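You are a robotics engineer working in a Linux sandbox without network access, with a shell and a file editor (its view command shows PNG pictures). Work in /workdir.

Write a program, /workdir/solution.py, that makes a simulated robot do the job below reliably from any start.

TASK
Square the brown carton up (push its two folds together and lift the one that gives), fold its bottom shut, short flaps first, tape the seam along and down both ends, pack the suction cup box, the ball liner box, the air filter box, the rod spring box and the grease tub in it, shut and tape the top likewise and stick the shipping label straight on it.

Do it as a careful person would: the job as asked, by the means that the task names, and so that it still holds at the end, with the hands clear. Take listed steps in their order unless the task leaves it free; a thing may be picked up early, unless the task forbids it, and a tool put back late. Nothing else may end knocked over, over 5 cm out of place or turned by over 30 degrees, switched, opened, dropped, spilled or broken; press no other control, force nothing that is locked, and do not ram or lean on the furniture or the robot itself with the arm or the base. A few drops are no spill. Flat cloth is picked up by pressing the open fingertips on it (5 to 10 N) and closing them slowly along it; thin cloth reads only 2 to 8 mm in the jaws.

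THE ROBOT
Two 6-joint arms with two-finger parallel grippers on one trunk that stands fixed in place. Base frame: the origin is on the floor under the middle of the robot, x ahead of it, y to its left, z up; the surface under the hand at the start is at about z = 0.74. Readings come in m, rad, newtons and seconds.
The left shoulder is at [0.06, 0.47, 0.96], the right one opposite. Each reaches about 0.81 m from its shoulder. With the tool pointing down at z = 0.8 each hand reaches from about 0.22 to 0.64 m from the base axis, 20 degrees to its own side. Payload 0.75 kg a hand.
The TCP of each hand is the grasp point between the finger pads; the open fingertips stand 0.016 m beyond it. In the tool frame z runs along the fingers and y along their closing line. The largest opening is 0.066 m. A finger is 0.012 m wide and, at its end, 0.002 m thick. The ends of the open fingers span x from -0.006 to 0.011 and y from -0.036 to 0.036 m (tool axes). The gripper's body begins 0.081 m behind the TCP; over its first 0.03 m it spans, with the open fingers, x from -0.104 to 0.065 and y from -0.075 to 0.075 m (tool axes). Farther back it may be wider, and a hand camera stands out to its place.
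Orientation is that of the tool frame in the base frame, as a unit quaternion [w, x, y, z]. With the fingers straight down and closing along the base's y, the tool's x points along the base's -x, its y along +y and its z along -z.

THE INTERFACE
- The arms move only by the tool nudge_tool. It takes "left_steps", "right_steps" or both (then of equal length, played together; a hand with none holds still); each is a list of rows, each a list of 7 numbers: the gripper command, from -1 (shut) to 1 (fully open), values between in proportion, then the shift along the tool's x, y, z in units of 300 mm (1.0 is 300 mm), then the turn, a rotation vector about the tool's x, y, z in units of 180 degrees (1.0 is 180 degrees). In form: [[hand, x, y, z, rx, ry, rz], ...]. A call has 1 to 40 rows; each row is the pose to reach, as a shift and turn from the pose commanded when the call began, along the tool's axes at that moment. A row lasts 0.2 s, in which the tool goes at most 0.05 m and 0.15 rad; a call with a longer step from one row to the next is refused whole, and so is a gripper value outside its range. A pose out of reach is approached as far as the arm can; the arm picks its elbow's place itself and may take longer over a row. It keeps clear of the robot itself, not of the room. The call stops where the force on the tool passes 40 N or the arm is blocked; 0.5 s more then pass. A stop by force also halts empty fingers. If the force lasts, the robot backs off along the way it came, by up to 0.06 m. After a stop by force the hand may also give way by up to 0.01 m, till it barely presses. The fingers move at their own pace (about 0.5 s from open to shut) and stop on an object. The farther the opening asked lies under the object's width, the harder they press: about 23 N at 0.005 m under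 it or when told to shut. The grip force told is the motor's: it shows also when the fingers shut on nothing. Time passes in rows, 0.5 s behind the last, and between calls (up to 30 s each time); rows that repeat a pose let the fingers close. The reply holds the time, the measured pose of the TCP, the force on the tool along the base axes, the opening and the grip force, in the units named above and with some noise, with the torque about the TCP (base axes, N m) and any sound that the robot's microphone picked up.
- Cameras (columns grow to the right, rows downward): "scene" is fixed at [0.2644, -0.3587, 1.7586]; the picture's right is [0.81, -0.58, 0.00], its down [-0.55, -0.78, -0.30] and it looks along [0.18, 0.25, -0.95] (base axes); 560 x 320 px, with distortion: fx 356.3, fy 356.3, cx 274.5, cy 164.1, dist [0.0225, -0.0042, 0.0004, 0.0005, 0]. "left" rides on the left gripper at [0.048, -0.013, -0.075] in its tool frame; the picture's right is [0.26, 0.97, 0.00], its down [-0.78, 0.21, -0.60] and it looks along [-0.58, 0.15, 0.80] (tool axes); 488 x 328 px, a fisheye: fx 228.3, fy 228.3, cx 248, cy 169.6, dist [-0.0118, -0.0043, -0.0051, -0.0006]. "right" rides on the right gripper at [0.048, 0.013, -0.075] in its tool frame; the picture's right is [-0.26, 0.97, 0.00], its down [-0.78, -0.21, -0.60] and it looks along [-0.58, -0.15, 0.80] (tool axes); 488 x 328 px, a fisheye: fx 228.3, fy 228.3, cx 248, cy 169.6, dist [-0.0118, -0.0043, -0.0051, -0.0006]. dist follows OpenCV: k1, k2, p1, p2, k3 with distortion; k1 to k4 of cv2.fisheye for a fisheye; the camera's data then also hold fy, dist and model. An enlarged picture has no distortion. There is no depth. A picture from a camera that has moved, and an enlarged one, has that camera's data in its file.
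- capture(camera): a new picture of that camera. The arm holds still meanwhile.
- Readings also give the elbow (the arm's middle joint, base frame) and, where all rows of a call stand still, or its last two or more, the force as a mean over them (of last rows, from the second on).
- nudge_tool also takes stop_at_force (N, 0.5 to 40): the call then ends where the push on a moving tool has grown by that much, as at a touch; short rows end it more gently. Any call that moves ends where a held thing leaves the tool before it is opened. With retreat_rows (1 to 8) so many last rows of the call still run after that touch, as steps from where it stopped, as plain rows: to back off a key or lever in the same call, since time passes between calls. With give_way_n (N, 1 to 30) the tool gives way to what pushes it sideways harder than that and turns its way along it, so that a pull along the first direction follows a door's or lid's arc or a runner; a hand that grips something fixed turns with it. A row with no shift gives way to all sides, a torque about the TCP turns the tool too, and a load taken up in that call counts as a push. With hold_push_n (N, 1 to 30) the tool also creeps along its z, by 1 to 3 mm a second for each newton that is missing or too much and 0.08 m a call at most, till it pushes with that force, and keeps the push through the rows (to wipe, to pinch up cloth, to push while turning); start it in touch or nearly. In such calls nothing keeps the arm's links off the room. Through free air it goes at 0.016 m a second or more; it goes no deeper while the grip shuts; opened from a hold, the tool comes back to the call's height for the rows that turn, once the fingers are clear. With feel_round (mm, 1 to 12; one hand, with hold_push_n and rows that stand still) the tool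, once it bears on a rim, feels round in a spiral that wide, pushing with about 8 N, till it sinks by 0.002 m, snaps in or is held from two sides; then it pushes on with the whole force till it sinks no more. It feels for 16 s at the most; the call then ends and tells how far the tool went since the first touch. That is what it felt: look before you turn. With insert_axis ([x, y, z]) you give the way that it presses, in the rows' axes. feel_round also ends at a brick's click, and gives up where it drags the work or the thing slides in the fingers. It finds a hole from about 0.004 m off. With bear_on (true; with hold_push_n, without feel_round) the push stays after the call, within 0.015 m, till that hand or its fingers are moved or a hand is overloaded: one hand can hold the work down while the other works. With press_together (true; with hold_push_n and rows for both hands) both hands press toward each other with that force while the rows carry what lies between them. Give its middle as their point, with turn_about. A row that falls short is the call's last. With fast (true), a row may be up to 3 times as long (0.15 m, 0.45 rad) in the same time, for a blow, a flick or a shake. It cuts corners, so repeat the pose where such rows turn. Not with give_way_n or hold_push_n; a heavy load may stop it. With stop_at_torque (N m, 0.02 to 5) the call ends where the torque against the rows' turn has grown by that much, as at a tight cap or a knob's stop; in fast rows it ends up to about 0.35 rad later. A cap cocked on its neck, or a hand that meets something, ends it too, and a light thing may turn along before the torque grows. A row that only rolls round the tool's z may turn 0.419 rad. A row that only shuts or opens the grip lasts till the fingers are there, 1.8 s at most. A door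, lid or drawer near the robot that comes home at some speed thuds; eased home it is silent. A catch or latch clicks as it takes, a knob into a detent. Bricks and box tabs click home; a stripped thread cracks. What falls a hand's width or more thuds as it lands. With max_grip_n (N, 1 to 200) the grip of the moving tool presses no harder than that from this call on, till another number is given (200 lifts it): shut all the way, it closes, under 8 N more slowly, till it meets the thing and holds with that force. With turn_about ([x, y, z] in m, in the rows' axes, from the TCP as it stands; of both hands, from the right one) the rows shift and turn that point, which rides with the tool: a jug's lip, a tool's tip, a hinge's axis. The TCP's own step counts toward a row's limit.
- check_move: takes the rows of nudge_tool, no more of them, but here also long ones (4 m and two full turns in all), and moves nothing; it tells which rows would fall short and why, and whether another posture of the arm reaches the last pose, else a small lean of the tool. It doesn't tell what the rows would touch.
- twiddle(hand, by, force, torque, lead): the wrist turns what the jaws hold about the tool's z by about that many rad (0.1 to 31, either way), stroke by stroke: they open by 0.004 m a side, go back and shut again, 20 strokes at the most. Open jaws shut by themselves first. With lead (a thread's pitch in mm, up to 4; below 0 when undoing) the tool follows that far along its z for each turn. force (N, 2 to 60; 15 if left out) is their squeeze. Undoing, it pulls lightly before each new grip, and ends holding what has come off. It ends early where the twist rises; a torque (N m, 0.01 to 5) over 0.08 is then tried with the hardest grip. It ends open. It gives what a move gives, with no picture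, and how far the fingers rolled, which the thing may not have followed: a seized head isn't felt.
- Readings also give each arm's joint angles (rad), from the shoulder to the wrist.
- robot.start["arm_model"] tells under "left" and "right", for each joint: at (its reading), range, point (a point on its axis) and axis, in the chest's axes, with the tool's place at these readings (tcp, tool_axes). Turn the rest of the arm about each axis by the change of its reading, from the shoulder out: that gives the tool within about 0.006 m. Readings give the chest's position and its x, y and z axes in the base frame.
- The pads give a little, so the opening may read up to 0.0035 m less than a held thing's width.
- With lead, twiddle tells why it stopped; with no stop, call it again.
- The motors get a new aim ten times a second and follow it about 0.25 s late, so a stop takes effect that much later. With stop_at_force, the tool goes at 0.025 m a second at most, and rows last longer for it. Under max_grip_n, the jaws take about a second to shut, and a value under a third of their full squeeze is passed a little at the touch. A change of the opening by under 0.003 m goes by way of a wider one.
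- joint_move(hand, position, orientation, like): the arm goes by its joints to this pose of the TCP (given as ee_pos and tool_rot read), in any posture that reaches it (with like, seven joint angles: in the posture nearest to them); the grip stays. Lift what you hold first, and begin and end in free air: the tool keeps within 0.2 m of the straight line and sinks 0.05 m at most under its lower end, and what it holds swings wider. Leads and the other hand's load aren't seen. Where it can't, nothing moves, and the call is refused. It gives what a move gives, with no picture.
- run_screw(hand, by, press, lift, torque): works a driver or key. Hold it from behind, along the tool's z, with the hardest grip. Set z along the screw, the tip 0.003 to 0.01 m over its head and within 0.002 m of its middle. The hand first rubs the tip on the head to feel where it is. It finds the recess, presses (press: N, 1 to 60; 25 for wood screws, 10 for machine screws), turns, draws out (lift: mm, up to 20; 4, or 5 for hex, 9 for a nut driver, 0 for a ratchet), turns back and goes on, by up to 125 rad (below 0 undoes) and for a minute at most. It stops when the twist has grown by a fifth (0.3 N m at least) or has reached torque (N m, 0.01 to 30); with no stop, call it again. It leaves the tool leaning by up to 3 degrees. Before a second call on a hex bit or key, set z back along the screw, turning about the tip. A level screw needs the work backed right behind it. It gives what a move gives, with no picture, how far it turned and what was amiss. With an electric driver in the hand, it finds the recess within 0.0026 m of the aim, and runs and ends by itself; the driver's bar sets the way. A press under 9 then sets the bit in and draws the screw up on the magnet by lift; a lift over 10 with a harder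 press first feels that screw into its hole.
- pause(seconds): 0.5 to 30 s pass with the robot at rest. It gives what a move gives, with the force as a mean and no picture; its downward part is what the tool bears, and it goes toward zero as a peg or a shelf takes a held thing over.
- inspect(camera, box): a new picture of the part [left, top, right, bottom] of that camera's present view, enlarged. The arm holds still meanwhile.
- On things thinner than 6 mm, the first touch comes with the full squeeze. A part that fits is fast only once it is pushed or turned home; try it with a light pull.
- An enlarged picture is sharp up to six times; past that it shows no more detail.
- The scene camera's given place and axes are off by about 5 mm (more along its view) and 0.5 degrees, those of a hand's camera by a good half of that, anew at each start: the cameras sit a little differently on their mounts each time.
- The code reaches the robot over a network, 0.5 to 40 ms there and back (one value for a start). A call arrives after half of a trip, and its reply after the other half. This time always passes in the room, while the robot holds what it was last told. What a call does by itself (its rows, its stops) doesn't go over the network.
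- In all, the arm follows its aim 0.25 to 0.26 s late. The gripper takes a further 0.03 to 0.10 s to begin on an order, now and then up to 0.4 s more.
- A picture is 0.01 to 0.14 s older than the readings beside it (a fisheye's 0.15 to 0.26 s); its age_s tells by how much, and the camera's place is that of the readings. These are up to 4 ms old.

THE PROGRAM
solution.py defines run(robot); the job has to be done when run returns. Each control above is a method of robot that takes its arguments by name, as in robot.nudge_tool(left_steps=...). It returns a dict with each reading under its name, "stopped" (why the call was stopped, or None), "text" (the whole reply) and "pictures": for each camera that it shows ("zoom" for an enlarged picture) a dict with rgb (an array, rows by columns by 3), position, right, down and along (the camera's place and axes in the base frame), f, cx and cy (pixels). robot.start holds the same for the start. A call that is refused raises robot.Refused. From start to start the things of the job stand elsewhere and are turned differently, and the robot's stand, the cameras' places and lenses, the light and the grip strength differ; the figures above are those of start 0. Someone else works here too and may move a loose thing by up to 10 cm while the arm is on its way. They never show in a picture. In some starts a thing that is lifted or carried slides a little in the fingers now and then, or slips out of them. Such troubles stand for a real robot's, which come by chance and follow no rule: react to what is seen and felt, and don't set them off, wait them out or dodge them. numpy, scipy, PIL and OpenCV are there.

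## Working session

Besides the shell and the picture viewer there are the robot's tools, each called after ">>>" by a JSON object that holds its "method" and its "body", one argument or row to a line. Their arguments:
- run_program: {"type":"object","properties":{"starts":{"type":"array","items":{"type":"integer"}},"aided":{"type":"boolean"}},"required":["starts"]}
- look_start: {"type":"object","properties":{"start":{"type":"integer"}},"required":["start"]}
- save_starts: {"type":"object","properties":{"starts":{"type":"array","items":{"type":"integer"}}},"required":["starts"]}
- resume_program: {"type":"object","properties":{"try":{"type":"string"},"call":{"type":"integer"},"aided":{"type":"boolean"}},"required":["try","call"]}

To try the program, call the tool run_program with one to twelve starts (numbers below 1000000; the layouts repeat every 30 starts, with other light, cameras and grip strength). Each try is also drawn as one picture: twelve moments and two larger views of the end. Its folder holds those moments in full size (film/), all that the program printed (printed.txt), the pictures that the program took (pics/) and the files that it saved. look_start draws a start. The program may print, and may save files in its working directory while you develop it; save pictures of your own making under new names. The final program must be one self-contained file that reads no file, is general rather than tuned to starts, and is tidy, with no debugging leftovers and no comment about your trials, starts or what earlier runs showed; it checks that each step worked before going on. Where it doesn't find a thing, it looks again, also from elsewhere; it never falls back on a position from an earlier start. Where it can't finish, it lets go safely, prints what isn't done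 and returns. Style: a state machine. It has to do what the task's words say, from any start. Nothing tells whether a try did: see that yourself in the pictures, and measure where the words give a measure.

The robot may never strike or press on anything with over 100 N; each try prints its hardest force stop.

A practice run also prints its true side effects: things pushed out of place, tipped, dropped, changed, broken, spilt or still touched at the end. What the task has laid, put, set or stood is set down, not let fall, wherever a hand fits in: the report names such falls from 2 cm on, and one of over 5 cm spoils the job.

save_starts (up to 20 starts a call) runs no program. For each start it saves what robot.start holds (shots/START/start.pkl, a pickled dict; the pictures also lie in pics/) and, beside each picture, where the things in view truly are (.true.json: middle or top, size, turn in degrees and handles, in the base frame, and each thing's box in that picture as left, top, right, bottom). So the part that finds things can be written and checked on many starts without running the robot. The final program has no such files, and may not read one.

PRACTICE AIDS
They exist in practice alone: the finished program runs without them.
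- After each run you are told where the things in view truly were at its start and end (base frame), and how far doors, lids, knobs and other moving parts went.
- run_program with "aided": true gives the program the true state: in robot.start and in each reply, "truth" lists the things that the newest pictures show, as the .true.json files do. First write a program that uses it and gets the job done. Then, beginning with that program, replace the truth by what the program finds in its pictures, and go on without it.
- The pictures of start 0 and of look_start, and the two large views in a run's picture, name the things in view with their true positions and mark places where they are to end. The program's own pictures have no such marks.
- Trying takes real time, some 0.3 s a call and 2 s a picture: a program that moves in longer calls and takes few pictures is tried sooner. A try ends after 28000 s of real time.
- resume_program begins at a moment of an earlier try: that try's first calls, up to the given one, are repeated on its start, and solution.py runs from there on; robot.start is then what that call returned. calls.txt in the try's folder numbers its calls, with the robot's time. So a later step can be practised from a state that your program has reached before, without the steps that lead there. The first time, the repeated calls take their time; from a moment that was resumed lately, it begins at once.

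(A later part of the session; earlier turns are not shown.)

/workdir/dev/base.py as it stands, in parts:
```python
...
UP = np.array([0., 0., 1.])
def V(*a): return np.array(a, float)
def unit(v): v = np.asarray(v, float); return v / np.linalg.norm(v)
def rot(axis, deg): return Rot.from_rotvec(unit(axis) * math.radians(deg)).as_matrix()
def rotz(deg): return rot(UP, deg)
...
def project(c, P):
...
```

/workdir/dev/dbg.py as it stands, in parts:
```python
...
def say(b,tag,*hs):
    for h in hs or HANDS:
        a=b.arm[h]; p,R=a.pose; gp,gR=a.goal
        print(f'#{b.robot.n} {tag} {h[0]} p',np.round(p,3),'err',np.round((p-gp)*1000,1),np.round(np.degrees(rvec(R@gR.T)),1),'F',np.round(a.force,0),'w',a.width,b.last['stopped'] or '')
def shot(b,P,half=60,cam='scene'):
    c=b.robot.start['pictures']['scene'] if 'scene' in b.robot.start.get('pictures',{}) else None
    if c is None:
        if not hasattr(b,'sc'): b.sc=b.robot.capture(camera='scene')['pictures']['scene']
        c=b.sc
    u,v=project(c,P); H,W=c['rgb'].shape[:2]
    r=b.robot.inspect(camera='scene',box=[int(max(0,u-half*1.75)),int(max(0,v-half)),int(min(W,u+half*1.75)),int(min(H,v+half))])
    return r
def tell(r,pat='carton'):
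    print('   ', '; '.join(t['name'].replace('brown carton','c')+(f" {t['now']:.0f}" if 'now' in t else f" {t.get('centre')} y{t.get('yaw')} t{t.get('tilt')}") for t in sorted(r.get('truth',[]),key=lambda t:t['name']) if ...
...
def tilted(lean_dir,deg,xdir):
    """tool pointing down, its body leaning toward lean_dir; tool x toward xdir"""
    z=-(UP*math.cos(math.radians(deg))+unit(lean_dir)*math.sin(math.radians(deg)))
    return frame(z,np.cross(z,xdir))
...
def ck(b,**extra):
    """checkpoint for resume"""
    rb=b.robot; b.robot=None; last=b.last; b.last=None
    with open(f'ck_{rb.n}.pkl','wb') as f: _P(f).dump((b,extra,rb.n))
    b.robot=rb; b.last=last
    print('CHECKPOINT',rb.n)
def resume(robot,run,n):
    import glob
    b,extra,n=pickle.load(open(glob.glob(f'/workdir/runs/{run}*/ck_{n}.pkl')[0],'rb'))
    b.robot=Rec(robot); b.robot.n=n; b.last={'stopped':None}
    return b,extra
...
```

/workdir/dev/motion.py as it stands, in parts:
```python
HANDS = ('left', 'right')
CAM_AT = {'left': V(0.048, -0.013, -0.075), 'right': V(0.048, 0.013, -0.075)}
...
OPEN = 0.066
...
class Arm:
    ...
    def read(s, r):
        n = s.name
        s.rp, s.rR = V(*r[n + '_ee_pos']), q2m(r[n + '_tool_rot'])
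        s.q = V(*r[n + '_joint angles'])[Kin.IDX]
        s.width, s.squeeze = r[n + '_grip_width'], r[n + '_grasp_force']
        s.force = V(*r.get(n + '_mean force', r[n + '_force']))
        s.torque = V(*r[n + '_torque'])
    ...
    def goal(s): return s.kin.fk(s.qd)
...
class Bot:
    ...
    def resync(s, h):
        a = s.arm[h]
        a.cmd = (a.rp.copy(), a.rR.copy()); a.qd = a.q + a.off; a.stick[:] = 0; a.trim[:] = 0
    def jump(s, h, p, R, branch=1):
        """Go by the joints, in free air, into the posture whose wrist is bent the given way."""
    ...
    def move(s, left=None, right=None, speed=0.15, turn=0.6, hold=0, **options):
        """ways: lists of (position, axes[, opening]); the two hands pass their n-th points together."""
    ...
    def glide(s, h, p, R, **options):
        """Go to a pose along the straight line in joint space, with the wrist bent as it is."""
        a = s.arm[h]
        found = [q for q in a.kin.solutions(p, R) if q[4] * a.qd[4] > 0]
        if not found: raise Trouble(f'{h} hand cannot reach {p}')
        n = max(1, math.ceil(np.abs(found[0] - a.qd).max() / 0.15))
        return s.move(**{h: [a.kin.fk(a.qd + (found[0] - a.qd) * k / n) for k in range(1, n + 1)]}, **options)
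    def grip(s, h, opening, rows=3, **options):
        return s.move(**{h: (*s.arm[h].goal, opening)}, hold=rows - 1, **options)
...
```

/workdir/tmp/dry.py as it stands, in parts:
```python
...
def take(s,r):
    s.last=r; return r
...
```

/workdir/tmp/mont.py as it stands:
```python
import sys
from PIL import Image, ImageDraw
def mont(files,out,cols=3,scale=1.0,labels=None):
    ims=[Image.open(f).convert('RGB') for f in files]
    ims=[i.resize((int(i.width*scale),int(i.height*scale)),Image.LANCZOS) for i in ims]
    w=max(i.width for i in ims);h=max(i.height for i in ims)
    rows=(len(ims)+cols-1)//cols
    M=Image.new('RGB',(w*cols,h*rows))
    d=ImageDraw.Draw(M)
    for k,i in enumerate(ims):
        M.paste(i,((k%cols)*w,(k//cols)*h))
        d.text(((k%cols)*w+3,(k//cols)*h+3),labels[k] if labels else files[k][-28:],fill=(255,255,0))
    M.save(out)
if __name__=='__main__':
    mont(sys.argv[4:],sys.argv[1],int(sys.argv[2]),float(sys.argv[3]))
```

```bash
cd /workdir; cat dev/s1.py dev/s2.py dev/s3.py
```

```text
L,W,H,FL=0.23,0.16,0.10,0.08
def cosd(x): return math.cos(math.radians(x))
def sind(x): return math.sin(math.radians(x))
def forked(lean_dir,deg,flip=1):
    """tool down, leaning toward lean_dir, fingers closing in the plane of the lean"""
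    z=-(UP*cosd(deg)+unit(lean_dir)*sind(deg))
    return frame(z,flip*np.asarray(lean_dir))
def tipdist(b):
    (pl,Rl),(pr,Rr)=b.arm['left'].pose,b.arm['right'].pose
    return np.linalg.norm(pl+Rl@TIP-pr-Rr@TIP)
def open_up(b,O,a):
    RL=tilted(-a,24,-a); RR=tilted(a,10,a)
    b.move(left=[at(O-a*0.012+UP*0.12,RL,0.066),at(O-a*0.012+UP*0.015,RL)],right=[at(O+a*0.405+UP*0.12,RR,0.066),at(O+a*0.405+UP*0.015,RR)])
    b.move(left=at(O-a*0.012+UP*0.005,RL),right=at(O+a*0.405+UP*0.002,RR),speed=0.02); say(b,'down')
    b.move(left=at(O+a*0.012+UP*0.005,RL),speed=0.02)
    b.move(right=[at(O+a*(0.39-d)+UP*z,RR) for d,z in ((0.0,0.002),(0.015,0.018),(0.05,0.022))],speed=0.02,hold=2); say(b,f'push'); print(tipdist(b))
    look(b,pat='wall')
    b.move(right=at(O+a*(0.39-0.05)+UP*0.07,RR),speed=0.03,hold=1); say(b,'lift'); print(tipdist(b)); look(b,pat='wall')
    C=V(-0.005,0,0)
    def corner(th,s,ov,press=0):
        return at(O+a*(s-ov+L+W*cosd(th))+UP*(0.004+W*sind(th)-press),tilted(a,np.interp(th,[30,60,100],[10,0,-32]),a),tip=C)
    for ths in ((40,50,60,70),(80,90,100,105)):
        Lw=[]; Rw=[]
        for th in ths:
            s=0.012+0.10*(cosd(25)-cosd(th)); h=np.interp(th,[20,60],[0.008,0.025])
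            RL=tilted(-a,np.interp(th,[25,70,105],[24,33,58]),-a)
            Lw.append(at(O+a*(s+(h-0.007)*cosd(th)/sind(th))+UP*h,RL))
            Rw.append(corner(th,s,np.interp(th,[40,60,100],[0.03,0.018,0.012]),np.interp(th,[80,105],[0,0.006])))
        b.move(left=Lw,right=Rw,speed=0.04,hold=1); say(b,f'th{th}'); look(b,pat='wall')
    pl,Rl=Lw[-1]
    b.move(left=[(pl-a*0.03+UP*0.015,Rl),(pl-a*0.07+UP*0.04,Rl),(pl-a*0.14+UP*0.08,Rl)],right=[corner(th,s,0.008,0.007) for th in (112,118,122)],speed=0.06); say(b,'away'); look(b,pat='wall')
    for th in (130,138):
        b.move(right=corner(th,s,0.004,0.007),speed=0.03,hold=1); say(b,f'over{th}','right'); look(b,pat='wall')
    b.move(right=[corner(th,s,0,-0.002) for th in (130,120,110,100,90,80)],speed=0.04)
    p,R=b.arm['right'].goal; b.move(right=(p+UP*0.05+a*0.02,R)); r=look(b,pat='carton')
def T(r,n):
    t=[t for t in r['truth'] if t['name']=='brown carton '+n]
    return t[0] if t else None
def squeeze_pose(c,n,e,half,kappa=30,g=None):
    """n: from the hand to the carton; e: side to which the hand's body leans"""
    z=n*cosd(kappa)-e*sind(kappa)
    R=frame(z,np.cross(z,-e))
    return at(c-n*half,R,g,V(0,0,0.016))
def roll(b,c0,c1,a0,a1,half,sign=1,top=0.91):
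    """quarter turn about the horizontal axis a (left to right); sign 1 raises the near side"""
    def both(c,a,psi,gap):
        e=rot(-a,psi*sign)@UP
        return squeeze_pose(c,a,e,half+gap,g=OPEN),squeeze_pose(c,-a,rot(-a,psi*sign*0.3)@UP,half+gap,g=0)
    def go(keys,**k):
        ps=[both(*x) for x in keys]
        return b.move(left=[p[0] for p in ps],right=[p[1] for p in ps],**k)
    l,r=both(c0+UP*0.10,a0,-45,0.03)
    b.jump('left',*l[:2]); b.jump('right',*r[:2])
    go([(c0,a0,-45,0.025)]); say(b,'beside')
    go([(c0,a0,-45,-0.010)],speed=0.03,hold=1); say(b,'squeezed'); look(b,pat='wall')
    keys=[]
    for f in np.linspace(0.15,1,7):
        c=c0+(c1-c0)*f; psi=-45+90*max(0,(f-0.15)/0.85)
        c[2]=np.interp(f,[0,0.15,0.45,0.8,1],[c0[2],c0[2]+0.04,top,top,c1[2]+0.015])
        keys.append((c,unit(a0+(a1-a0)*f),psi,-0.010))
    go(keys,speed=0.08,turn=0.5,hold=1); say(b,'rolled'); look(b)
    go([(c1,a1,45,-0.010)],speed=0.03,hold=1); say(b,'down')
    go([(c1,a1,45,0.025)],speed=0.04); go([(c1+UP*0.08,a1,20,0.05)])
    return look(b)
def short_flaps(b,c,a,zr,top=135):
    """c: middle; a: left to right; zr: height of the creases"""
    n=np.cross(UP,a)
    def pose(side,ang,r=0.05,out=0.0):
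        o=a*side                      # outward
        hinge=c*V(1,1,0)+UP*zr+o*0.1135
        along=UP*cosd(ang)-o*sind(ang); normal=o*cosd(ang)+UP*sind(ang)
        lean=np.interp(ang,[0,90,135],[35,20,12])
        R=forked(o,lean,side*(-1)); R=rot(R[:,1],-8*1)@R if False else R
        return at(hinge+along*r+normal*(0.005+out),R,0.0)
    for h,s in (('left',-1),('right',1)):
        p,R,g=pose(s,0,0.06,0.03); b.jump(h,p+UP*0.03,R)
    b.move(left=pose(-1,0,0.06,0.02),right=pose(1,0,0.06,0.02)); say(b,'outside')
    for angs in ((0,15,30,45),(60,75,90),(105,120),(top,)):
        b.move(left=[pose(-1,t,np.interp(t,[0,90],[0.06,0.045])) for t in angs],right=[pose(1,t,np.interp(t,[0,90],[0.06,0.045])) for t in angs],speed=0.04,hold=1); say(b,f'{angs[-1]}'); look(b)
    b.move(left=[pose(-1,t,0.045) for t in (110,85,60)],right=[pose(1,t,0.045) for t in (110,85,60)],speed=0.04)
    (pl,Rl),(pr,Rr)=b.arm['left'].goal,b.arm['right'].goal
    b.move(left=(pl+UP*0.06-a*0.1,Rl),right=(pr+UP*0.06+a*0.1,Rr)); return look(b)
GRIP_IN_GUN=V(-0.191,0.036,-0.003)
DROOP=41
def gun_axes(travel,gamma):
    """gun upright, handle leaning by gamma toward the way it travels"""
    u=-travel*sind(gamma)-UP*cosd(gamma); v=-travel*cosd(gamma)+UP*sind(gamma)
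    return np.column_stack([u,v,np.cross(u,v)])
def gun_pose(P,G):
    """tool pose that puts the roller's middle at P with the gun's axes G"""
    return P+G@GRIP_IN_GUN, G@frame(V(sind(DROOP),0,-cosd(DROOP)),V(0,-1,0))
def carton_now(b):
    r=look(b,P=(0.40,-0.10,0.9),half=70)
    t=T(r,'inside'); return V(*t['top'][:2],0),t['yaw']
def yaw_carton(b,c0,t0,c1,t1,ztop=1.004):
    """pinch the right-hand long flap and drag"""
    def pose(c,t,z,g):
        m=np.cross(t,UP)
        return (c-m*0.081+UP*z,tilted(-m,0,t),g)
    b.move(left=(V(0.3,0.25,1.05),DOWN))
    p,R,g=pose(c0,t0,ztop+0.05,0.05); b.jump('right',p,R)
    b.move(right=[pose(c0,t0,ztop+0.04,0.05),pose(c0,t0,ztop-0.02,0.05)],speed=0.08); b.grip('right',0,4); say(b,'pinch','right')
    ang=math.degrees(math.atan2(np.cross(t0,t1)[2],t0@t1))
    b.move(right=[pose(c0+(c1-c0)*f,rotz(ang*f)@t0,ztop-0.018,0) for f in np.linspace(0,1,7)],speed=0.08,hold=1); say(b,'turned','right')
    b.grip('right',0.04,3); b.move(right=pose(c1,t1,ztop+0.05,0.04))

HL,HW,CARD=0.1165,0.0812,0.004
def flap_point(c,out,half,zc,ang,r,gap=0.0):
    """point on the outer face of the flap whose wall lies toward out"""
    along=UP*cosd(ang)-out*sind(ang); normal=out*cosd(ang)+UP*sind(ang)
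    return c+out*half+UP*zc+along*r+normal*(CARD/2+0.002+gap)
def finger(R,side,g=OPEN):
    """tool-frame tip of the finger that lies toward side"""
    return V(0.004,np.sign(R[:,1]@side)*(g/2+0.001),0.016)
def straddle(c,t,zc,along=0.07,press=0.0,lean=45):
    return at(c+t*along+UP*(zc+CARD/2-press),tilted(t,lean,t),OPEN)
def above(k,h): return (k[0]+UP*h,*k[1:])
def long_flaps(b,c,t,zc=0.922):
    m=np.cross(t,UP)
    def lk(): look(b,P=(0.40,-0.10,0.9),half=70,pat='carton')
    Rw=rot(t,-20)@forked(-t,28,1); 
    if Rw[:,0]@m>0: Rw=Rw@rotz(180)
    def wedge(h): return at(c+t*0.055+m*0.008+UP*(zc-0.002+h),Rw,OPEN,finger(Rw,t))
    Rl=tilted(t,57,t)
    def left(side,ang,g,back=0.0,press=0.0):
        Q=rot(t,-ang*side)
        return at(c+m*side*HW+UP*(zc-press)+Q@(t*(0.095+back)+UP*(0.05+back*0.3)),Q@Rl,g)
    Rv=tilted(-m,10,t)
    def tips(y,h,g): return at(c-t*0.03+m*y+UP*(zc+0.002+h),Rv,g)
    p,R,g=wedge(0.13); b.jump('right',p,R)
    p,R,g=left(1,0,0.04,0.07); b.jump('left',V(0.28,0.15,1.08),R,-1); b.move(left=(p+UP*0.02,R))
    b.move(right=wedge(0.04),left=left(1,0,0.04,0.05),speed=0.08)
    b.move(right=wedge(-0.010),left=left(1,0,0.04),speed=0.04,hold=1); say(b,'wedge')
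    b.grip('left',0,4); say(b,'pinch','left'); print(b.arm['left'].torque)
    b.move(left=[left(1,x,0,0,0.004) for x in (0,10,20,30,40,52)],speed=0.04,turn=0.4,hold=1); say(b,f'left','left'); print(b.arm['left'].torque); lk()
    p,R,g=wedge(-0.01); way=unit(UP*0.88-t*0.47)
    b.move(right=[(p+way*0.035,R)],left=left(1,55,0,0,0.004),speed=0.04); b.move(right=[(p+way*0.12,R)]); say(b,'out'); lk()
    b.move(left=[left(1,x,0,0,0.004) for x in (60,70,78)],right=tips(0.028,0.09,0.0),speed=0.1,turn=0.4,hold=1); say(b,'78'); lk()
    b.move(right=tips(0.028,0.025,0.0)); b.move(right=tips(0.028,0.003,0.0),speed=0.03,hold=1); say(b,'onto'); lk()
    b.move(left=left(1,78,0.012),hold=2); b.move(left=left(1,78,0.012,0.05),speed=0.05); say(b,'let go'); lk()
    b.move(right=tips(0.028,-0.012,0.0),speed=0.03,hold=1); say(b,'flat'); lk()
    b.move(left=[left(1,40,0.04,0.06),left(-1,0,0.04,0.06)]); b.move(left=left(-1,0,0.04),speed=0.05,hold=1); b.grip('left',0,4); say(b,'pinch2'); 
    b.move(left=[left(-1,x,0,0,0.004) for x in (0,10,20,30,40,50,60,72)],speed=0.04,turn=0.4,hold=1); say(b,f'right72'); print(b.arm['left'].torque); lk()
    b.move(right=[tips(0.028,0.04,0.0),tips(0,0.045,OPEN),tips(0,0.035,OPEN)],speed=0.05,hold=1); say(b,'up'); lk()
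    b.move(right=tips(0,0.004,OPEN),speed=0.03,hold=1); say(b,'both'); lk()
    b.move(left=left(-1,75,0.012),hold=2); b.move(left=left(-1,75,0.012,0.05),speed=0.05); say(b,'let go'); lk()
    b.move(right=tips(0,-0.02,OPEN),speed=0.03,hold=2); say(b,'flat'); lk()
    ck(b,c=c,t=t)
    p,R,g=straddle(c,t,zc,press=-0.04)
    b.move(left=[above(left(-1,x,0.012,0.07),0.03) for x in (60,45,30,15)]+[(p+t*0.04,R,g),straddle(c,t,zc,press=-0.015)],speed=0.1,hold=1)
    b.move(left=straddle(c,t,zc,press=0.02),speed=0.03,hold=1); say(b,'straddle'); lk()
    b.move(right=[tips(0,0.04,OPEN),tips(-0.15,0.10,OPEN)]); say(b,'held'); b.robot.capture(camera='left')
    return carton_now(b)
```

```bash
cd /workdir; cat dev/e7.py dev/e10.py dev/e11.py dev/e12.py; cat dev/run.sh; cat tmp/z.sh
```

```text
def run(robot):
    b,x=resume(robot,'030',32)
    c,a=x['c'],x['a']; zr=0.92
    def pose(side,ang,r=0.05,out=0.0,inner=False):
        o=a*side
        hinge=c*V(1,1,0)+UP*zr+o*0.1135
        along=UP*cosd(ang)-o*sind(ang); normal=o*cosd(ang)+UP*sind(ang)
        lean=np.interp(ang,[0,90,135],[35,25,20]) if not inner else np.interp(ang,[-135,-60,0],[25,15,10])
        R=forked(o,lean,side*(-1))
        return at(hinge+along*r+normal*(0.005+out)*(-1 if inner else 1),R,0.0)
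    for h,s in (('left',-1),('right',1)):
        p,R,g=pose(s,0,0.06,0.03); b.jump(h,p+UP*0.03,R)
    b.move(left=pose(-1,0,0.06,0.02),right=pose(1,0,0.06,0.02)); say(b,'outside')
    def rr(t): return np.interp(t,[0,90,140],[0.06,0.055,0.06])
    for angs in ((0,15,30,45,60,75,90),(105,120,135),(150,)):
        b.move(left=[pose(-1,t,rr(t)) for t in angs],right=[pose(1,t,rr(t)) for t in angs],speed=0.05,hold=1); say(b,f'{angs[-1]}'); look(b,pat='bottom')
    b.move(left=[pose(-1,t,0.045) for t in (110,85,60)],right=[pose(1,t,0.045) for t in (110,85,60)],speed=0.04)
    (pl,Rl),(pr,Rr)=b.arm['left'].goal,b.arm['right'].goal
    b.move(left=(pl+UP*0.06-a*0.1,Rl),right=(pr+UP*0.06+a*0.1,Rr)); r=look(b)
    ck(b,r=r['truth'])
def gun(b,half=70,cams=('left',)):
    p,R=b.arm['right'].pose
    rs=[shot(b,p+R[:,2]*0.08-UP*0.05,half)]+[b.robot.capture(camera=c) for c in cams]
    t=[t for x in rs for t in x['truth'] if 'gun' in t['name'] or 'tape' in t['name']]
    print('   gun',[(t['name'],t.get('centre'),t.get('yaw'),t.get('tilt'),t.get('foot_top_z')) for t in t[:2]],'in tool',np.round(R.T@(V(*t[0]['centre'])-p),3) if t else None,'T',b.arm['right'].torque)
    tell(rs[0],'inside')
def run(robot):
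    b,x=resume(robot,'039',98)
    c,t=V(0.406,-0.111,0),rotz(-40)@V(-1,0,0); zc=0.924
    G=V(0.434,-0.486,0.769); u=rotz(10)@V(1,0,0); v=np.cross(UP,u)
    RC=G+u*0.034+v*0.0077
    R=tilted(-u,10,u); p=RC-u*0.08-v*0.027; p[2]=0.769
    b.move(right=(V(0.33,-0.42,1.03),b.arm['right'].goal[1]))
    b.glide('right',p+UP*0.12,R)
    b.move(right=[(p+UP*0.08,R,0.05),(p+UP*0.02,R)]); b.move(right=(p,R),speed=0.04); b.settle('right'); say(b,'at','right')
    b.grip('right',0.0,4); say(b,'grip','right')
    F=RC+u*0.118-v*0.027; F[2]=0.743
    def arc(a): return (F+rot(v,a)@(p-F),rotz(a/4)@tilted(-u,max(0,10-a/3),u))
    b.move(right=[arc(a) for a in (10,20,30,40,50,60)],speed=0.08,hold=1); say(b,'arc','right')
    b.move(right=(V(0.42,-0.46,1.10),rotz(40)@tilted(-u,0,u)),speed=0.1); say(b,'up','right'); gun(b,cams=())
    def roller(al,z,g): return gun_pose(c+t*al+UP*(zc+z),gun_axes(t,g))
    b.glide('right',*roller(-0.17,0.06,10),turn=0.5); b.settle('right'); say(b,'hover','right'); gun(b,cams=('left','right'))
    b.robot.inspect(camera='left',box=[170,60,330,200])
    b.move(right=roller(-0.16,-0.035,8),speed=0.06,hold=1); b.settle('right'); say(b,'beside','right'); gun(b)
    ck(b,c=c,t=t)
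def gun(b,c,t,zc,half=60,cams=('left',),P=None):
    p,R=b.arm['right'].pose
    rs=[shot(b,c+UP*0.93 if P is None else P,half)]+[b.robot.capture(camera=k) for k in cams]
    g=[k for x in rs for k in x['truth'] if 'gun' in k['name']]
    o=[(k['name'],k.get('centre'),k.get('size')) for x in rs[:1] for k in x['truth'] if 'tape' in k['name'] and 'gun' not in k['name']]
    k=[k for x in rs for k in x['truth'] if k['name']=='brown carton inside']
    if k: print('   carton',k[0]['top'],k[0]['yaw'],o,end=' ')
    m=np.cross(t,UP); G=R@frame(V(sind(DROOP),0,-cosd(DROOP)),V(0,-1,0)).T; r=p-G@GRIP_IN_GUN-c
    print('roller',np.round(V(r@t,r@m,r[2]-zc)*1000),end=' ')
    if g: g=g[0]; print('gun in tool',np.round(R.T@(V(*g['centre'])-p),3),g['yaw'],g['tilt'],g['foot_top_z'],'T',b.arm['right'].torque)
def run(robot):
    b,x=resume(robot,'040',117)
    c,t=x['c'],x['t']; zc=0.924; m=np.cross(t,UP)
    def roller(al,z,g): return gun_pose(c+t*al+UP*(zc+z),gun_axes(t,g))
    E,r=0.1185,0.0123
    def go(tag,keys,speed=0.03,**k):
        b.move(right=[roller(*x) for x in keys],speed=speed,hold=1); say(b,tag,'right'); print(b.last['text'][-200:] if 'sound' in b.last['text'] else '',end=''); gun(b,c,t,zc,**k)
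    go('wall',[(-E-r-0.012,-0.04,8),(-E-r+0.012,-0.04,8)],cams=())
    go('up',[(-E-r+0.012,-0.002,8)],cams=())
    go('edge',[(-E-(r-0.008)*cosd(a)+0.004*cosd(a),(r-0.008)*sind(a),8) for a in (30,60,90)]+[(-E+0.01,r-0.008,9)],cams=())
    go('top',[(-0.04,r-0.008,12)])
    ck(b,c=c,t=t)
    d=m*cosd(30)+t*sind(30); Rh=tilted(d,55,d)
    def hold(h): return at(c+t*0.02+m*0.055+UP*(zc+h),Rh,0.0)
    p,R=b.arm['left'].goal
    b.move(left=[(p+UP*0.04,R),(p+UP*0.07+t*0.05+m*0.12,R)],speed=0.08); gun(b,c,t,zc,cams=())
    b.jump('left',*above(hold(0.05),0.03)[:2]); b.move(left=hold(0.02)); b.move(left=hold(-0.02),speed=0.03,hold=1); say(b,'hold'); gun(b,c,t,zc)
    ck(b,c=c,t=t)
    go('top2',[(0.04,r-0.008,28)])
    go('top3',[(E-0.005,r-0.008,46)])
    ck(b,c=c,t=t)
def gun(b,c,t,zc,half=60,cams=('left',),P=None):
    p,R=b.arm['right'].pose
    rs=[shot(b,c+UP*0.93 if P is None else P,half)]+[b.robot.capture(camera=k) for k in cams]
    g=[k for x in rs for k in x['truth'] if 'gun' in k['name']]
    o=[(k['name'],k.get('centre'),k.get('size')) for x in rs[:1] for k in x['truth'] if 'tape' in k['name'] and 'gun' not in k['name']]
    k=[k for x in rs for k in x['truth'] if k['name']=='brown carton inside']
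    if k: print('   carton',k[0]['top'],k[0]['yaw'],o,end=' ')
    m=np.cross(t,UP); G=R@frame(V(sind(DROOP),0,-cosd(DROOP)),V(0,-1,0)).T; r=p-G@GRIP_IN_GUN-c
    print('roller',np.round(V(r@t,r@m,r[2]-zc)*1000),end=' ')
    if g: g=g[0]; print('gun in tool',np.round(R.T@(V(*g['centre'])-p),3),g['yaw'],g['tilt'],g['foot_top_z'],'T',b.arm['right'].torque)
def view(b,h,eye,target,up=UP):
    """tool pose that puts the hand's camera at eye, looking at target"""
    sg=1 if h=='left' else -1
    C=np.column_stack([V(0.26*sg,0.97,0),V(-0.78,0.21*sg,-0.60),V(-0.58,0.15*sg,0.80)]); U,_,Wt=np.linalg.svd(C); C=U@Wt
    z=unit(target-eye); x=unit(np.cross(z,up)); R=np.column_stack([x,np.cross(z,x),z])@C.T
    return eye-R@CAM_AT[h],R
def zoom(b,h,P,half=50):
    c=b.robot.capture(camera=h)['pictures'][h]; u,v=project(c,P)
    return b.robot.inspect(camera=h,box=[int(max(0,u-half*1.5)),int(max(0,v-half)),int(min(488,u+half*1.5)),int(min(328,v+half))])
def run(robot):
    b,x=resume(robot,'044',148)
    c,t=x['c'],x['t']; zc=0.924; m=np.cross(t,UP)
    def roller(al,z,g): return gun_pose(c+t*al+UP*(zc+z),gun_axes(t,g))
    E,r=0.1185,0.0123
    P=c+t*E+UP*(zc-0.03)
    def go(tag,keys,speed=0.03,**k):
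        b.move(right=[roller(*x) for x in keys],speed=speed,turn=0.3,hold=1); say(b,tag,'right'); gun(b,c,t,zc,P=c+t*0.1+UP*0.9,half=45,cams=()); zoom(b,'left',P,45)
    p,R=b.arm['left'].goal
    Rv=tilted(m*cosd(20)+t*sind(20),50,m)
    b.move(left=[(p+UP*0.04,R),(p+UP*0.04+m*0.06,R)]); b.move(left=[(c+t*0.15+m*0.17+UP*0.93,Rv,OPEN),(c+t*0.135+m*0.105+UP*0.875,Rv)]); say(b,'eye'); zoom(b,'left',P,45)
    for g in (42,34,26): go(f'cut{g}',[(E+r-0.004,-0.06,g)])
    go('off',[(E+r+0.012,-0.065,30)])
    go('off2',[(E+r+0.04,-0.05,35)])
#!/bin/bash
cd /workdir; dev/mk.sh dev/base.py dev/motion.py dev/rec.py dev/dbg.py "$@"
#!/bin/bash
# montage of the last run's pictures: z.sh pattern cols scale
cd /workdir; d=$(ls -dt runs/*|head -1); rm -f tmp/a.png; python3 tmp/mont.py tmp/a.png ${2:-3} ${3:-1.0} $(ls $d/pics/*.png | grep -v 000_ | tail -${4:-12} | grep -E "${1:-zoom}")
```

```bash
cd /workdir; tail -12 runs/045_start9/calls.txt | cut -c1-200; cat runs/045_start9/printed.txt | cut -c1-260; ls runs/045_start9 runs/045_start9/film; cat dev/mk.sh
```

```text
161 217.7 s nudge_tool
162 217.7 s inspect
163 217.7 s capture
164 217.7 s inspect
165 219.7 s nudge_tool
166 219.7 s inspect
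167 219.7 s capture
168 219.7 s inspect
169 222.1 s nudge_tool
170 222.1 s inspect
171 222.1 s capture
172 222.1 s inspect
#150 eye l p [0.368 0.056 0.876] err [-1.8 -0.1  1.3] [ 0.3  0.1 -0.5] F [-4.  4.  2.] w 0.0658 
#150 eye r p [0.21  0.055 1.002] err [-3.   0.7 -3.3] [ 1.1  1.2 -0. ] F [-1.  7. -6.] w 0.0218 
#153 cut42 r p [0.231 0.039 1.027] err [-2.4  1.3 -3.3] [0.8 0.8 0.2] F [-0.  9. -5.] w 0.0218 
   carton [0.412, -0.116, 0.916] -40.0 [] roller [133.   0. -65.] gun in tool [ 0.042 -0.019  0.031] -40.0 90 [0.842, 1.158] T [ 0.18  0.09 -0.04]
#157 cut34 r p [0.248 0.024 1.041] err [-3.5  1.6 -1.5] [ 1.   0.8 -0.1] F [ 0.  8. -4.] w 0.0218 
   carton [0.414, -0.118, 0.916] -41.0 [] roller [135.  -0. -63.] gun in tool [ 0.041 -0.019  0.03 ] -40.0 90 [0.844, 1.171] T [ 0.23  0.12 -0.05]
#161 cut26 r p [0.268 0.007 1.051] err [-3.7  1.6  0. ] [0.6 0.5 0.1] F [ 0.  8. -3.] w 0.0218 
   carton [0.421, -0.124, 0.916] -41.0 [] roller [133.  -1. -61.] gun in tool [ 0.041 -0.018  0.03 ] -40.0 90 [0.847, 1.178] T [ 0.15  0.12 -0.06]
#165 off r p [0.249 0.023 1.042] err [-0.3 -1.3 -0.6] [ 0.8  0.8 -0.2] F [ 0. -7. -4.] w 0.0218 
   carton [0.421, -0.124, 0.916] -41.0 [] roller [146.  -1. -67.] gun in tool [ 0.042 -0.019  0.03 ] -40.0 90 [0.841, 1.171] T [0.16 0.25 0.05]
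#169 off2 r p [0.215 0.051 1.051] err [-0.3 -1.2 -0.4] [ 0.7  1.  -0.3] F [-0. -8. -5.] w 0.0218 
   carton [0.421, -0.124, 0.916] -41.0 [] roller [174.  -2. -52.] gun in tool [ 0.042 -0.018  0.031] -40.0 90 [0.855, 1.181] T [0.22 0.22 0.01]
runs/045_start9:
calls.txt
film
film.png
log.pkl
pics
printed.txt
solution.py

runs/045_start9/film:
00_200s.png
01_200s.png
02_200s.png
03_212s.png
04_212s.png
05_212s.png
06_212s.png
07_212s.png
08_212s.png
09_222s.png
10_222s.png
11_222s.png
#!/bin/bash
cd /workdir; cat "$@" > solution.py; python3 -m py_compile solution.py && echo built
```

View /workdir/runs/045_start9/film.png

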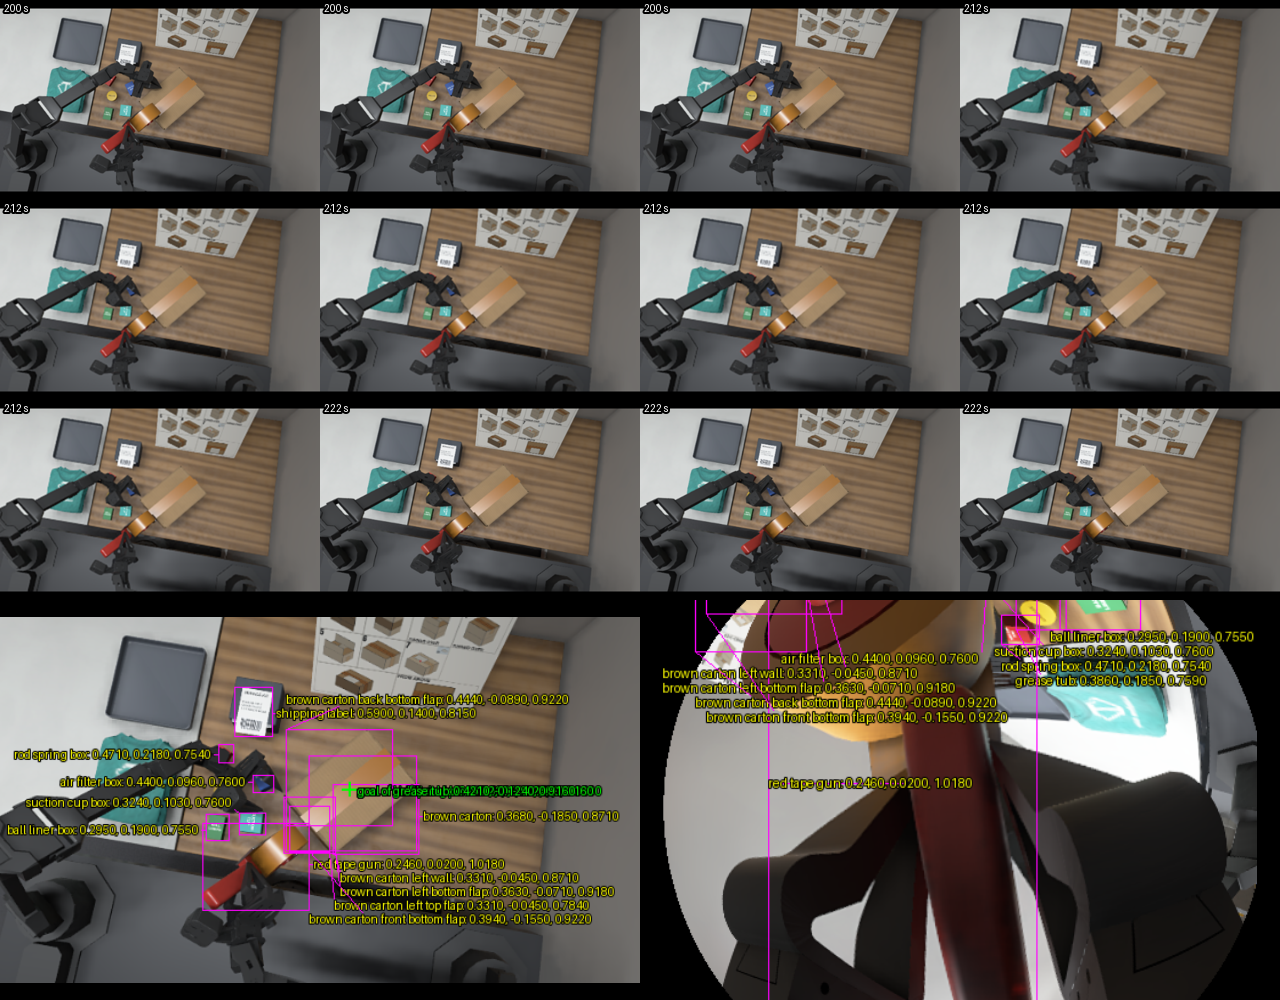

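```bash
cd /workdir; cat >> dev/dbg.py <<'E'
def view(b,h,eye,target,up=UP):
    """tool pose that puts the hand's camera at eye, looking at target"""
    sg=1 if h=='left' else -1
    C=np.column_stack([V(0.26*sg,0.97,0),V(-0.78,0.21*sg,-0.60),V(-0.58,0.15*sg,0.80)]); U,_,Wt=np.linalg.svd(C); C=U@Wt
    z=unit(target-eye); x=unit(np.cross(z,up)); R=np.column_stack([x,np.cross(z,x),z])@C.T
    return eye-R@CAM_AT[h],R
def zoom(b,h,P,half=50):
    c=b.robot.capture(camera=h)['pictures'][h]; u,v=project(c,P)
    return b.robot.inspect(camera=h,box=[int(max(0,u-half*1.5)),int(max(0,v-half)),int(min(488,u+half*1.5)),int(min(328,v+half))])
def rejoin(robot,run,n,now):
    b,x=resume(robot,run,n); b.take(robot.start); b.last={'stopped':None}; b.robot.n=now
    for h in HANDS: b.resync(h)
    return b,x
E
cat > dev/e13.py <<'E'
def run(robot):
    b,x=rejoin(robot,'044',148,169)
    c,t=V(0.421,-0.124,0),rotz(-41)@V(-1,0,0); zc=0.924; m=np.cross(t,UP)
    p,R=b.arm['right'].goal
    b.move(right=[(p+UP*0.10,R),(p+UP*0.12+V(0.05,-0.1,0),R)])
    b.glide('right',V(0.42,-0.46,1.10),rotz(50)@tilted(V(-1,0,0),0,V(1,0,0)))
    P=c+t*0.1185+UP*(zc-0.03)
    p,R=b.arm['left'].goal
    b.move(left=(p+UP*0.1,R))
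    b.jump('left',*view(b,'left',P+t*0.10+m*0.03+UP*0.12,P,up=-t+m*2))
    zoom(b,'left',P,70)
    P=c-t*0.1185+UP*(zc-0.03)
    b.jump('left',*view(b,'left',P-t*0.05+m*0.14+UP*0.16,P,up=UP))
    zoom(b,'left',P,60)
E
dev/run.sh dev/s1.py dev/s2.py dev/s3.py dev/e13.py; cat tmp/dry.py | head -60
```

```text
built
"""kinematic dry run: python3 tmp/dry.py  (uses solution.py, a perfect fake robot)"""
import sys,pickle,os,builtins
os.makedirs('/workdir/tmp/dry_start9',exist_ok=True); os.chdir('/workdir/tmp/dry_start9')
G={'__name__':'<run_path>'}; exec(compile(open('/workdir/solution.py').read(),'solution.py','exec'),G)
import numpy as np
sys.path.insert(0,'/workdir/tmp')
from cloud import cloud
from scipy.spatial import cKDTree
st=pickle.load(open('/workdir/shots/9/start.pkl','rb'))
class Fake:
    start=st; Refused=Exception
    def __getattr__(s,n): return lambda **k: dict(stopped=None,truth=[],pictures=st['pictures'],text='')
def take(s,r):
    s.last=r; return r
G['Bot'].take=take
G['Arm'].pose=property(lambda s:s.goal)
def say(b,tag,*hs):
    a,c=b.arm['left'],b.arm['right']
    hl,hr=cloud(*a.goal,a.grip),cloud(*c.goal,c.grip)
    print(tag,'L',np.round(a.qd,2),'R',np.round(c.qd,2),'zmin',np.round([hl[:,2].min(),hr[:,2].min()],3),'gap',round(cKDTree(hl).query(hr)[0].min(),3))
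G['say']=say; G['look']=lambda b,*a,**k: dict(truth=[]); G['ck']=lambda *a,**k:None; G['zoom']=G['gun']=lambda *a,**k:None
G['Bot'].settle=lambda *a:None
G['carton_now']=lambda b:(np.array([0.40,-0.10,0]),150)
G['run'](Fake())
```

>>> {"method": "resume_program", "body": {
  "try": "045_start9",
  "call": 169,
  "aided": true
}}

```text
start 9: the program crashed; ended at 236 s after 7 calls; force stops 0; side effects: kit gun is still touched; picture: runs/046_start9/film.png
truly, at the start (base frame, m): suction cup box middle [0.324, 0.103, 0.76], turned -176.0 degrees; brown carton inside top [0.365, -0.095, 0.823], turned -90.0 degrees; ball liner box middle [0.295, 0.19, 0.755], turned -90.0 degrees; air filter box middle [0.44, 0.096, 0.76], turned 127.0 degrees; rod spring box middle [0.471, 0.218, 0.754], turned 67.0 degrees; grease tub middle [0.386, 0.185, 0.759], turned -86.0 degrees; shipping label middle [0.59, 0.14, 0.815], turned -90.0 degrees; brown carton front bottom flap middle [0.319, -0.095, 0.742], turned to 0.0 degrees (shut 90.0, open 0.0); brown carton left bottom flap middle [0.323, -0.06, 0.748], turned to 0.0 degrees (shut 90.0, open 0.0); brown carton back bottom flap middle [0.319, -0.255, 0.751], turned to 0.0 degrees (shut 90.0, open 0.0); brown carton left wall middle [0.41, -0.06, 0.748], turned to 2.0 degrees (shut 90.0, open 0.0); brown carton back wall middle [0.41, -0.255, 0.751], turned to 178.0 degrees (shut 90.0, open 0.0); brown carton left top flap middle [0.497, -0.06, 0.748], turned to 0.0 degrees (shut 90.0, open 0.0); brown carton front top flap middle [0.501, -0.095, 0.742], turned to 0.0 degrees (shut 90.0, open 0.0); brown carton back top flap middle [0.501, -0.255, 0.751], turned to 0.0 degrees (shut 90.0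, open 0.0); folded teal t-shirt middle [0.386, 0.41, 0.791], turned -90.0 degrees
truly, at the end (base frame, m): brown carton middle [0.368, -0.185, 0.871], turned -41.0 degrees; suction cup box middle [0.324, 0.103, 0.76], turned -176.0 degrees; brown carton inside top [0.421, -0.124, 0.916], turned -41.0 degrees; ball liner box middle [0.295, 0.19, 0.755], turned -90.0 degrees; air filter box middle [0.44, 0.096, 0.76], turned 127.0 degrees; rod spring box middle [0.471, 0.218, 0.754], turned 67.0 degrees; grease tub middle [0.386, 0.185, 0.759], turned -86.0 degrees; shipping label middle [0.59, 0.14, 0.815], turned -90.0 degrees; red tape gun middle [0.439, -0.412, 1.074], turned 51.0 degrees; brown carton left wall middle [0.331, -0.045, 0.871], turned to 91.9 degrees (shut 90.0, open 0.0); brown carton left bottom flap middle [0.363, -0.071, 0.918], turned to 89.8 degrees (shut 90.0, open 0.0); brown carton back bottom flap middle [0.444, -0.089, 0.922], turned to 90.1 degrees (shut 90.0, open 0.0); brown carton left top flap middle [0.331, -0.045, 0.784], turned to -0.0 degrees (shut 90.0, open 0.0); brown carton front bottom flap middle [0.394, -0.155, 0.922], turned to 90.1 degrees (shut 90.0, open 0.0); brown carton back wall middle [0.471, -0.058, 0.871], turned to 88.1 degrees (shut 90.0, open 0.0); brown carton back top flap middle [0.471, -0.058, 0.78], turned to 0.1 degrees (shut 90.0, open 0.0)
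truly, parts that move: brown carton front bottom flap turns from 90 (shut) to 0 (open) degrees: 0 at the start, 0 to 90.2 on the way, 90.1 at the end; brown carton left bottom flap turns from 90 (shut) to 0 (open) degrees: 0 at the start, 0 to 89.9 on the way, 89.8 at the end; brown carton back bottom flap turns from 90 (shut) to 0 (open) degrees: 0 at the start, 0 to 90.2 on the way, 90.1 at the end; brown carton left wall turns from 90 (shut) to 0 (open) degrees: 2 at the start, 2 to 91.9 on the way, 91.9 at the end; brown carton back wall turns from 90 (shut) to 0 (open) degrees: 178 at the start, 88.1 to 178 on the way, 88.1 at the end; brown carton left top flap turns from 90 (shut) to 0 (open) degrees: 0 at the start, 0 to 0 on the way, -0 at the end; brown carton front top flap turns from 90 (shut) to 0 (open) degrees: 0 at the start, 0 to 0 on the way, 0 at the end; brown carton back top flap turns from 90 (shut) to 0 (open) degrees: 0 at the start, 0 to 0.1 on the way, 0.1 at the end
Traceback (most recent call last):
  File "solution.py", line 470, in run
    b.jump('left',*view(b,'left',P-t*0.05+m*0.14+UP*0.16,P,up=UP))
    ~~~~~~^^^^^^^^^^^^^^^^^^^^^^^^^^^^^^^^^^^^^^^^^^^^^^^^^^^^^^^^
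  File "solution.py", line 169, in jump
    if not found: raise Trouble(f'{h} hand cannot reach {p}')
                  ^^^^^^^^^^^^^^^^^^^^^^^^^^^^^^^^^^^^^^^^^^^
<run_path>.Trouble: left hand cannot reach [ 0.5833 -0.1603  0.9916]
```

```bash
cd /workdir; ls runs/046_start9/pics | tail -5; tmp/z.sh . 2 1.3 2
```

```text
220_left.json
220_left.png
221_zoom.json
221_zoom.png
```

View /workdir/tmp/a.png

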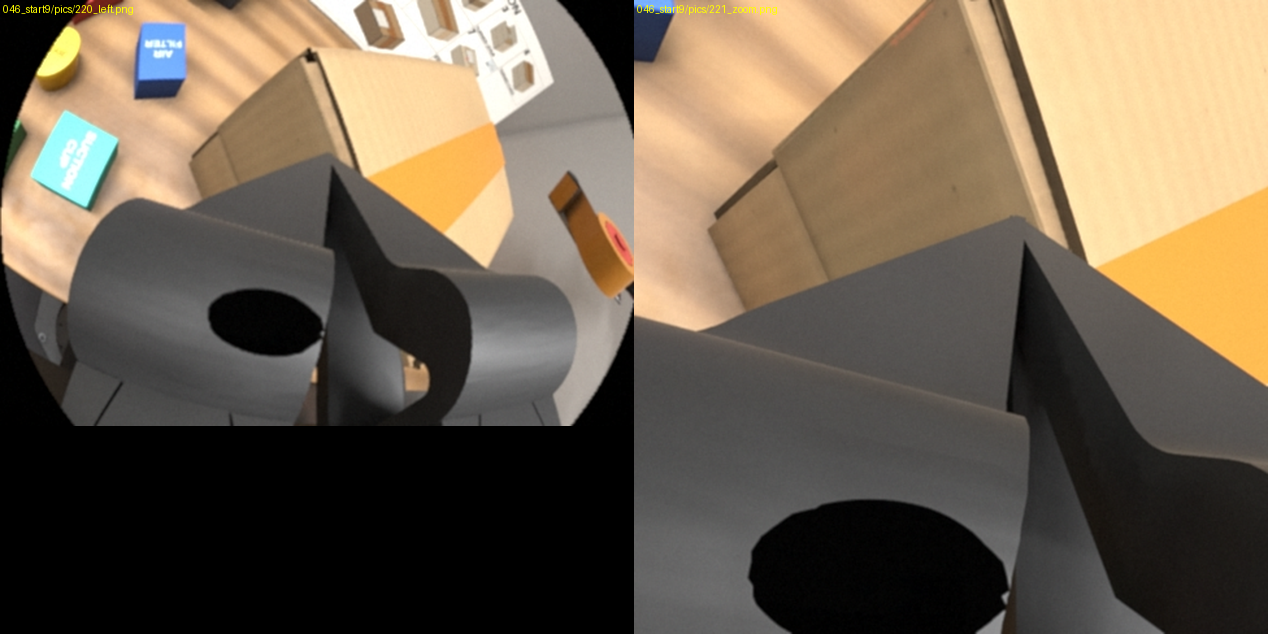

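```bash
cd /workdir; python3 - <<'E'
s=open('dev/dbg.py').read()
s=s.replace("def view(b,h,eye,target,up=UP):","def view(b,h,eye,target,up=UP,high=20):")
s=s.replace("R=np.column_stack([x,np.cross(z,x),z])@C.T","R=rot(x,-high)@np.column_stack([x,np.cross(z,x),z])@C.T")
open('dev/dbg.py','w').write(s)
E
cat > dev/e13.py <<'E'
def run(robot):
    b,x=rejoin(robot,'044',148,169); b.arm['left'].grip=OPEN
    c,t=V(0.421,-0.124,0),rotz(-41)@V(-1,0,0); zc=0.924; m=np.cross(t,UP)
    p,R=b.arm['right'].goal
    b.move(right=[(p+UP*0.10,R),(p+UP*0.12+V(0.05,-0.1,0),R)])
    G=V(0.434,-0.486,0.769); u=rotz(10)@V(1,0,0); v=np.cross(UP,u)
    RC=G+u*0.034+v*0.0077
    R=tilted(-u,10,u); p=RC-u*0.08-v*0.027; p[2]=0.769
    b.glide('right',V(0.42,-0.46,1.10),rotz(40)@tilted(-u,0,u))
    F=RC+u*0.118-v*0.027; F[2]=0.743
    def arc(a): return (F+rot(v,a)@(p-F),rotz(max(0,a-40)/2)@tilted(-u,10,u))
    b.move(right=arc(50)); 
    for a in ((45,40,35),(30,20),(10,5,0)):
        b.move(right=[arc(k) for k in a],speed=0.06,hold=1); say(b,f'arc{a[-1]}','right'); tell(shot(b,G,60),'gun')
    b.grip('right',0.05); b.move(right=(p+UP*0.15,R)); tell(shot(b,G,60),'gun')
    ck(b,c=c,t=t)
    P=c+t*0.1185+UP*(zc-0.03)
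    p,R=b.arm['left'].goal
    b.move(left=(p+UP*0.1,R))
    b.jump('left',*view(b,'left',P+t*0.12+m*0.05+UP*0.12,P))
    zoom(b,'left',P,70)
    P=c-t*0.1185+UP*(zc-0.03)
    b.move(right=(V(0.4,-0.45,1.05),b.arm['right'].goal[1],OPEN))
    b.jump('right',*view(b,'right',P-t*0.05-m*0.17+UP*0.10,P))
    zoom(b,'right',P,60)
E
dev/run.sh dev/s1.py dev/s2.py dev/s3.py dev/e13.py
```

```text
built
```

>>> {"method": "resume_program", "body": {
  "try": "045_start9",
  "call": 169,
  "aided": true
}}

```text
start 9: the program crashed; ended at 249 s after 19 calls; force stops 0; side effects: none; picture: runs/047_start9/film.png
truly, at the start (base frame, m): suction cup box middle [0.324, 0.103, 0.76], turned -176.0 degrees; brown carton inside top [0.365, -0.095, 0.823], turned -90.0 degrees; ball liner box middle [0.295, 0.19, 0.755], turned -90.0 degrees; air filter box middle [0.44, 0.096, 0.76], turned 127.0 degrees; rod spring box middle [0.471, 0.218, 0.754], turned 67.0 degrees; grease tub middle [0.386, 0.185, 0.759], turned -86.0 degrees; shipping label middle [0.59, 0.14, 0.815], turned -90.0 degrees; brown carton front bottom flap middle [0.319, -0.095, 0.742], turned to 0.0 degrees (shut 90.0, open 0.0); brown carton left bottom flap middle [0.323, -0.06, 0.748], turned to 0.0 degrees (shut 90.0, open 0.0); brown carton back bottom flap middle [0.319, -0.255, 0.751], turned to 0.0 degrees (shut 90.0, open 0.0); brown carton left wall middle [0.41, -0.06, 0.748], turned to 2.0 degrees (shut 90.0, open 0.0); brown carton back wall middle [0.41, -0.255, 0.751], turned to 178.0 degrees (shut 90.0, open 0.0); brown carton left top flap middle [0.497, -0.06, 0.748], turned to 0.0 degrees (shut 90.0, open 0.0); brown carton front top flap middle [0.501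, -0.095, 0.742], turned to 0.0 degrees (shut 90.0, open 0.0); brown carton back top flap middle [0.501, -0.255, 0.751], turned to 0.0 degrees (shut 90.0, open 0.0); folded teal t-shirt middle [0.386, 0.41, 0.791], turned -90.0 degrees
truly, at the end (base frame, m): brown carton middle [0.368, -0.185, 0.871], turned -41.0 degrees; suction cup box middle [0.324, 0.103, 0.76], turned -176.0 degrees; brown carton inside top [0.421, -0.124, 0.916], turned -41.0 degrees; ball liner box middle [0.295, 0.19, 0.755], turned -90.0 degrees; air filter box middle [0.44, 0.096, 0.76], turned 127.0 degrees; rod spring box middle [0.471, 0.218, 0.754], turned 67.0 degrees; grease tub middle [0.386, 0.185, 0.759], turned -86.0 degrees; shipping label middle [0.59, 0.14, 0.815], turned -90.0 degrees; brown carton left wall middle [0.331, -0.045, 0.871], turned to 91.9 degrees (shut 90.0, open 0.0); brown carton left bottom flap middle [0.363, -0.071, 0.918], turned to 89.8 degrees (shut 90.0, open 0.0); brown carton left top flap middle [0.331, -0.045, 0.784], turned to -0.0 degrees (shut 90.0, open 0.0); red tape gun middle [0.449, -0.472, 0.769], turned 10.0 degrees; brown carton back bottom flap middle [0.444, -0.089, 0.922], turned to 90.1 degrees (shut 90.0, open 0.0); brown carton back wall middle [0.471, -0.058, 0.871], turned to 88.1 degrees (shut 90.0, open 0.0); brown carton front bottom flap middle [0.394, -0.155, 0.922], turned to 90.1 degrees (shut 90.0, open 0.0); brown carton back top flap middle [0.471, -0.058, 0.78], turned to 0.1 degrees (shut 90.0, open 0.0)
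truly, parts that move: brown carton front bottom flap turns from 90 (shut) to 0 (open) degrees: 0 at the start, 0 to 90.1 on the way, 90.1 at the end; brown carton left bottom flap turns from 90 (shut) to 0 (open) degrees: 0 at the start, 0 to 89.8 on the way, 89.8 at the end; brown carton back bottom flap turns from 90 (shut) to 0 (open) degrees: 0 at the start, 0 to 90.1 on the way, 90.1 at the end; brown carton left wall turns from 90 (shut) to 0 (open) degrees: 2 at the start, 2 to 91.9 on the way, 91.9 at the end; brown carton back wall turns from 90 (shut) to 0 (open) degrees: 178 at the start, 88.1 to 178 on the way, 88.1 at the end; brown carton left top flap turns from 90 (shut) to 0 (open) degrees: 0 at the start, 0 to 0 on the way, -0 at the end; brown carton front top flap turns from 90 (shut) to 0 (open) degrees: 0 at the start, 0 to 0 on the way, 0 at the end; brown carton back top flap turns from 90 (shut) to 0 (open) degrees: 0 at the start, 0 to 0.1 on the way, 0.1 at the end
#173 arc35 r p [ 0.452 -0.491  0.885] err [10.1 13.3  6.9] [ 1.6 -1.5  1.2] F [ 7.  2. -3.] w 0.0217 
    red tape gun [0.493, -0.463, 0.857] y12.0 t40
#175 arc20 r p [ 0.424 -0.496  0.842] err [11.7 13.8  7.1] [ 1.7 -1.9  0.9] F [1. 1. 1.] w 0.0217 
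    red tape gun [0.468, -0.467, 0.826] y11.0 t23
#177 arc0 r p [ 0.405 -0.498  0.774] err [12.5 15.   5. ] [ 1.7 -1.3  1.1] F [0. 1. 1.] w 0.0218 
    red tape gun [0.448, -0.47, 0.774] y11.0 t2
    red tape gun [0.449, -0.472, 0.769] y10.0 t0
CHECKPOINT 181
Traceback (most recent call last):
  File "solution.py", line 480, in run
    b.move(right=(V(0.4,-0.45,1.05),b.arm['right'].goal[1],OPEN))
    ~~~~~~^^^^^^^^^^^^^^^^^^^^^^^^^^^^^^^^^^^^^^^^^^^^^^^^^^^^^^^
  File "solution.py", line 203, in move
    a.stick = kept; raise Trouble(f'{h} hand cannot reach {p}, {q2}')
                    ^^^^^^^^^^^^^^^^^^^^^^^^^^^^^^^^^^^^^^^^^^^^^^^^^
<run_path>.Trouble: right hand cannot reach [ 0.4  -0.45  1.05], None
```

```bash
cd /workdir; tmp/z.sh zoom 3 0.8 8
```

```text
(no output)
```

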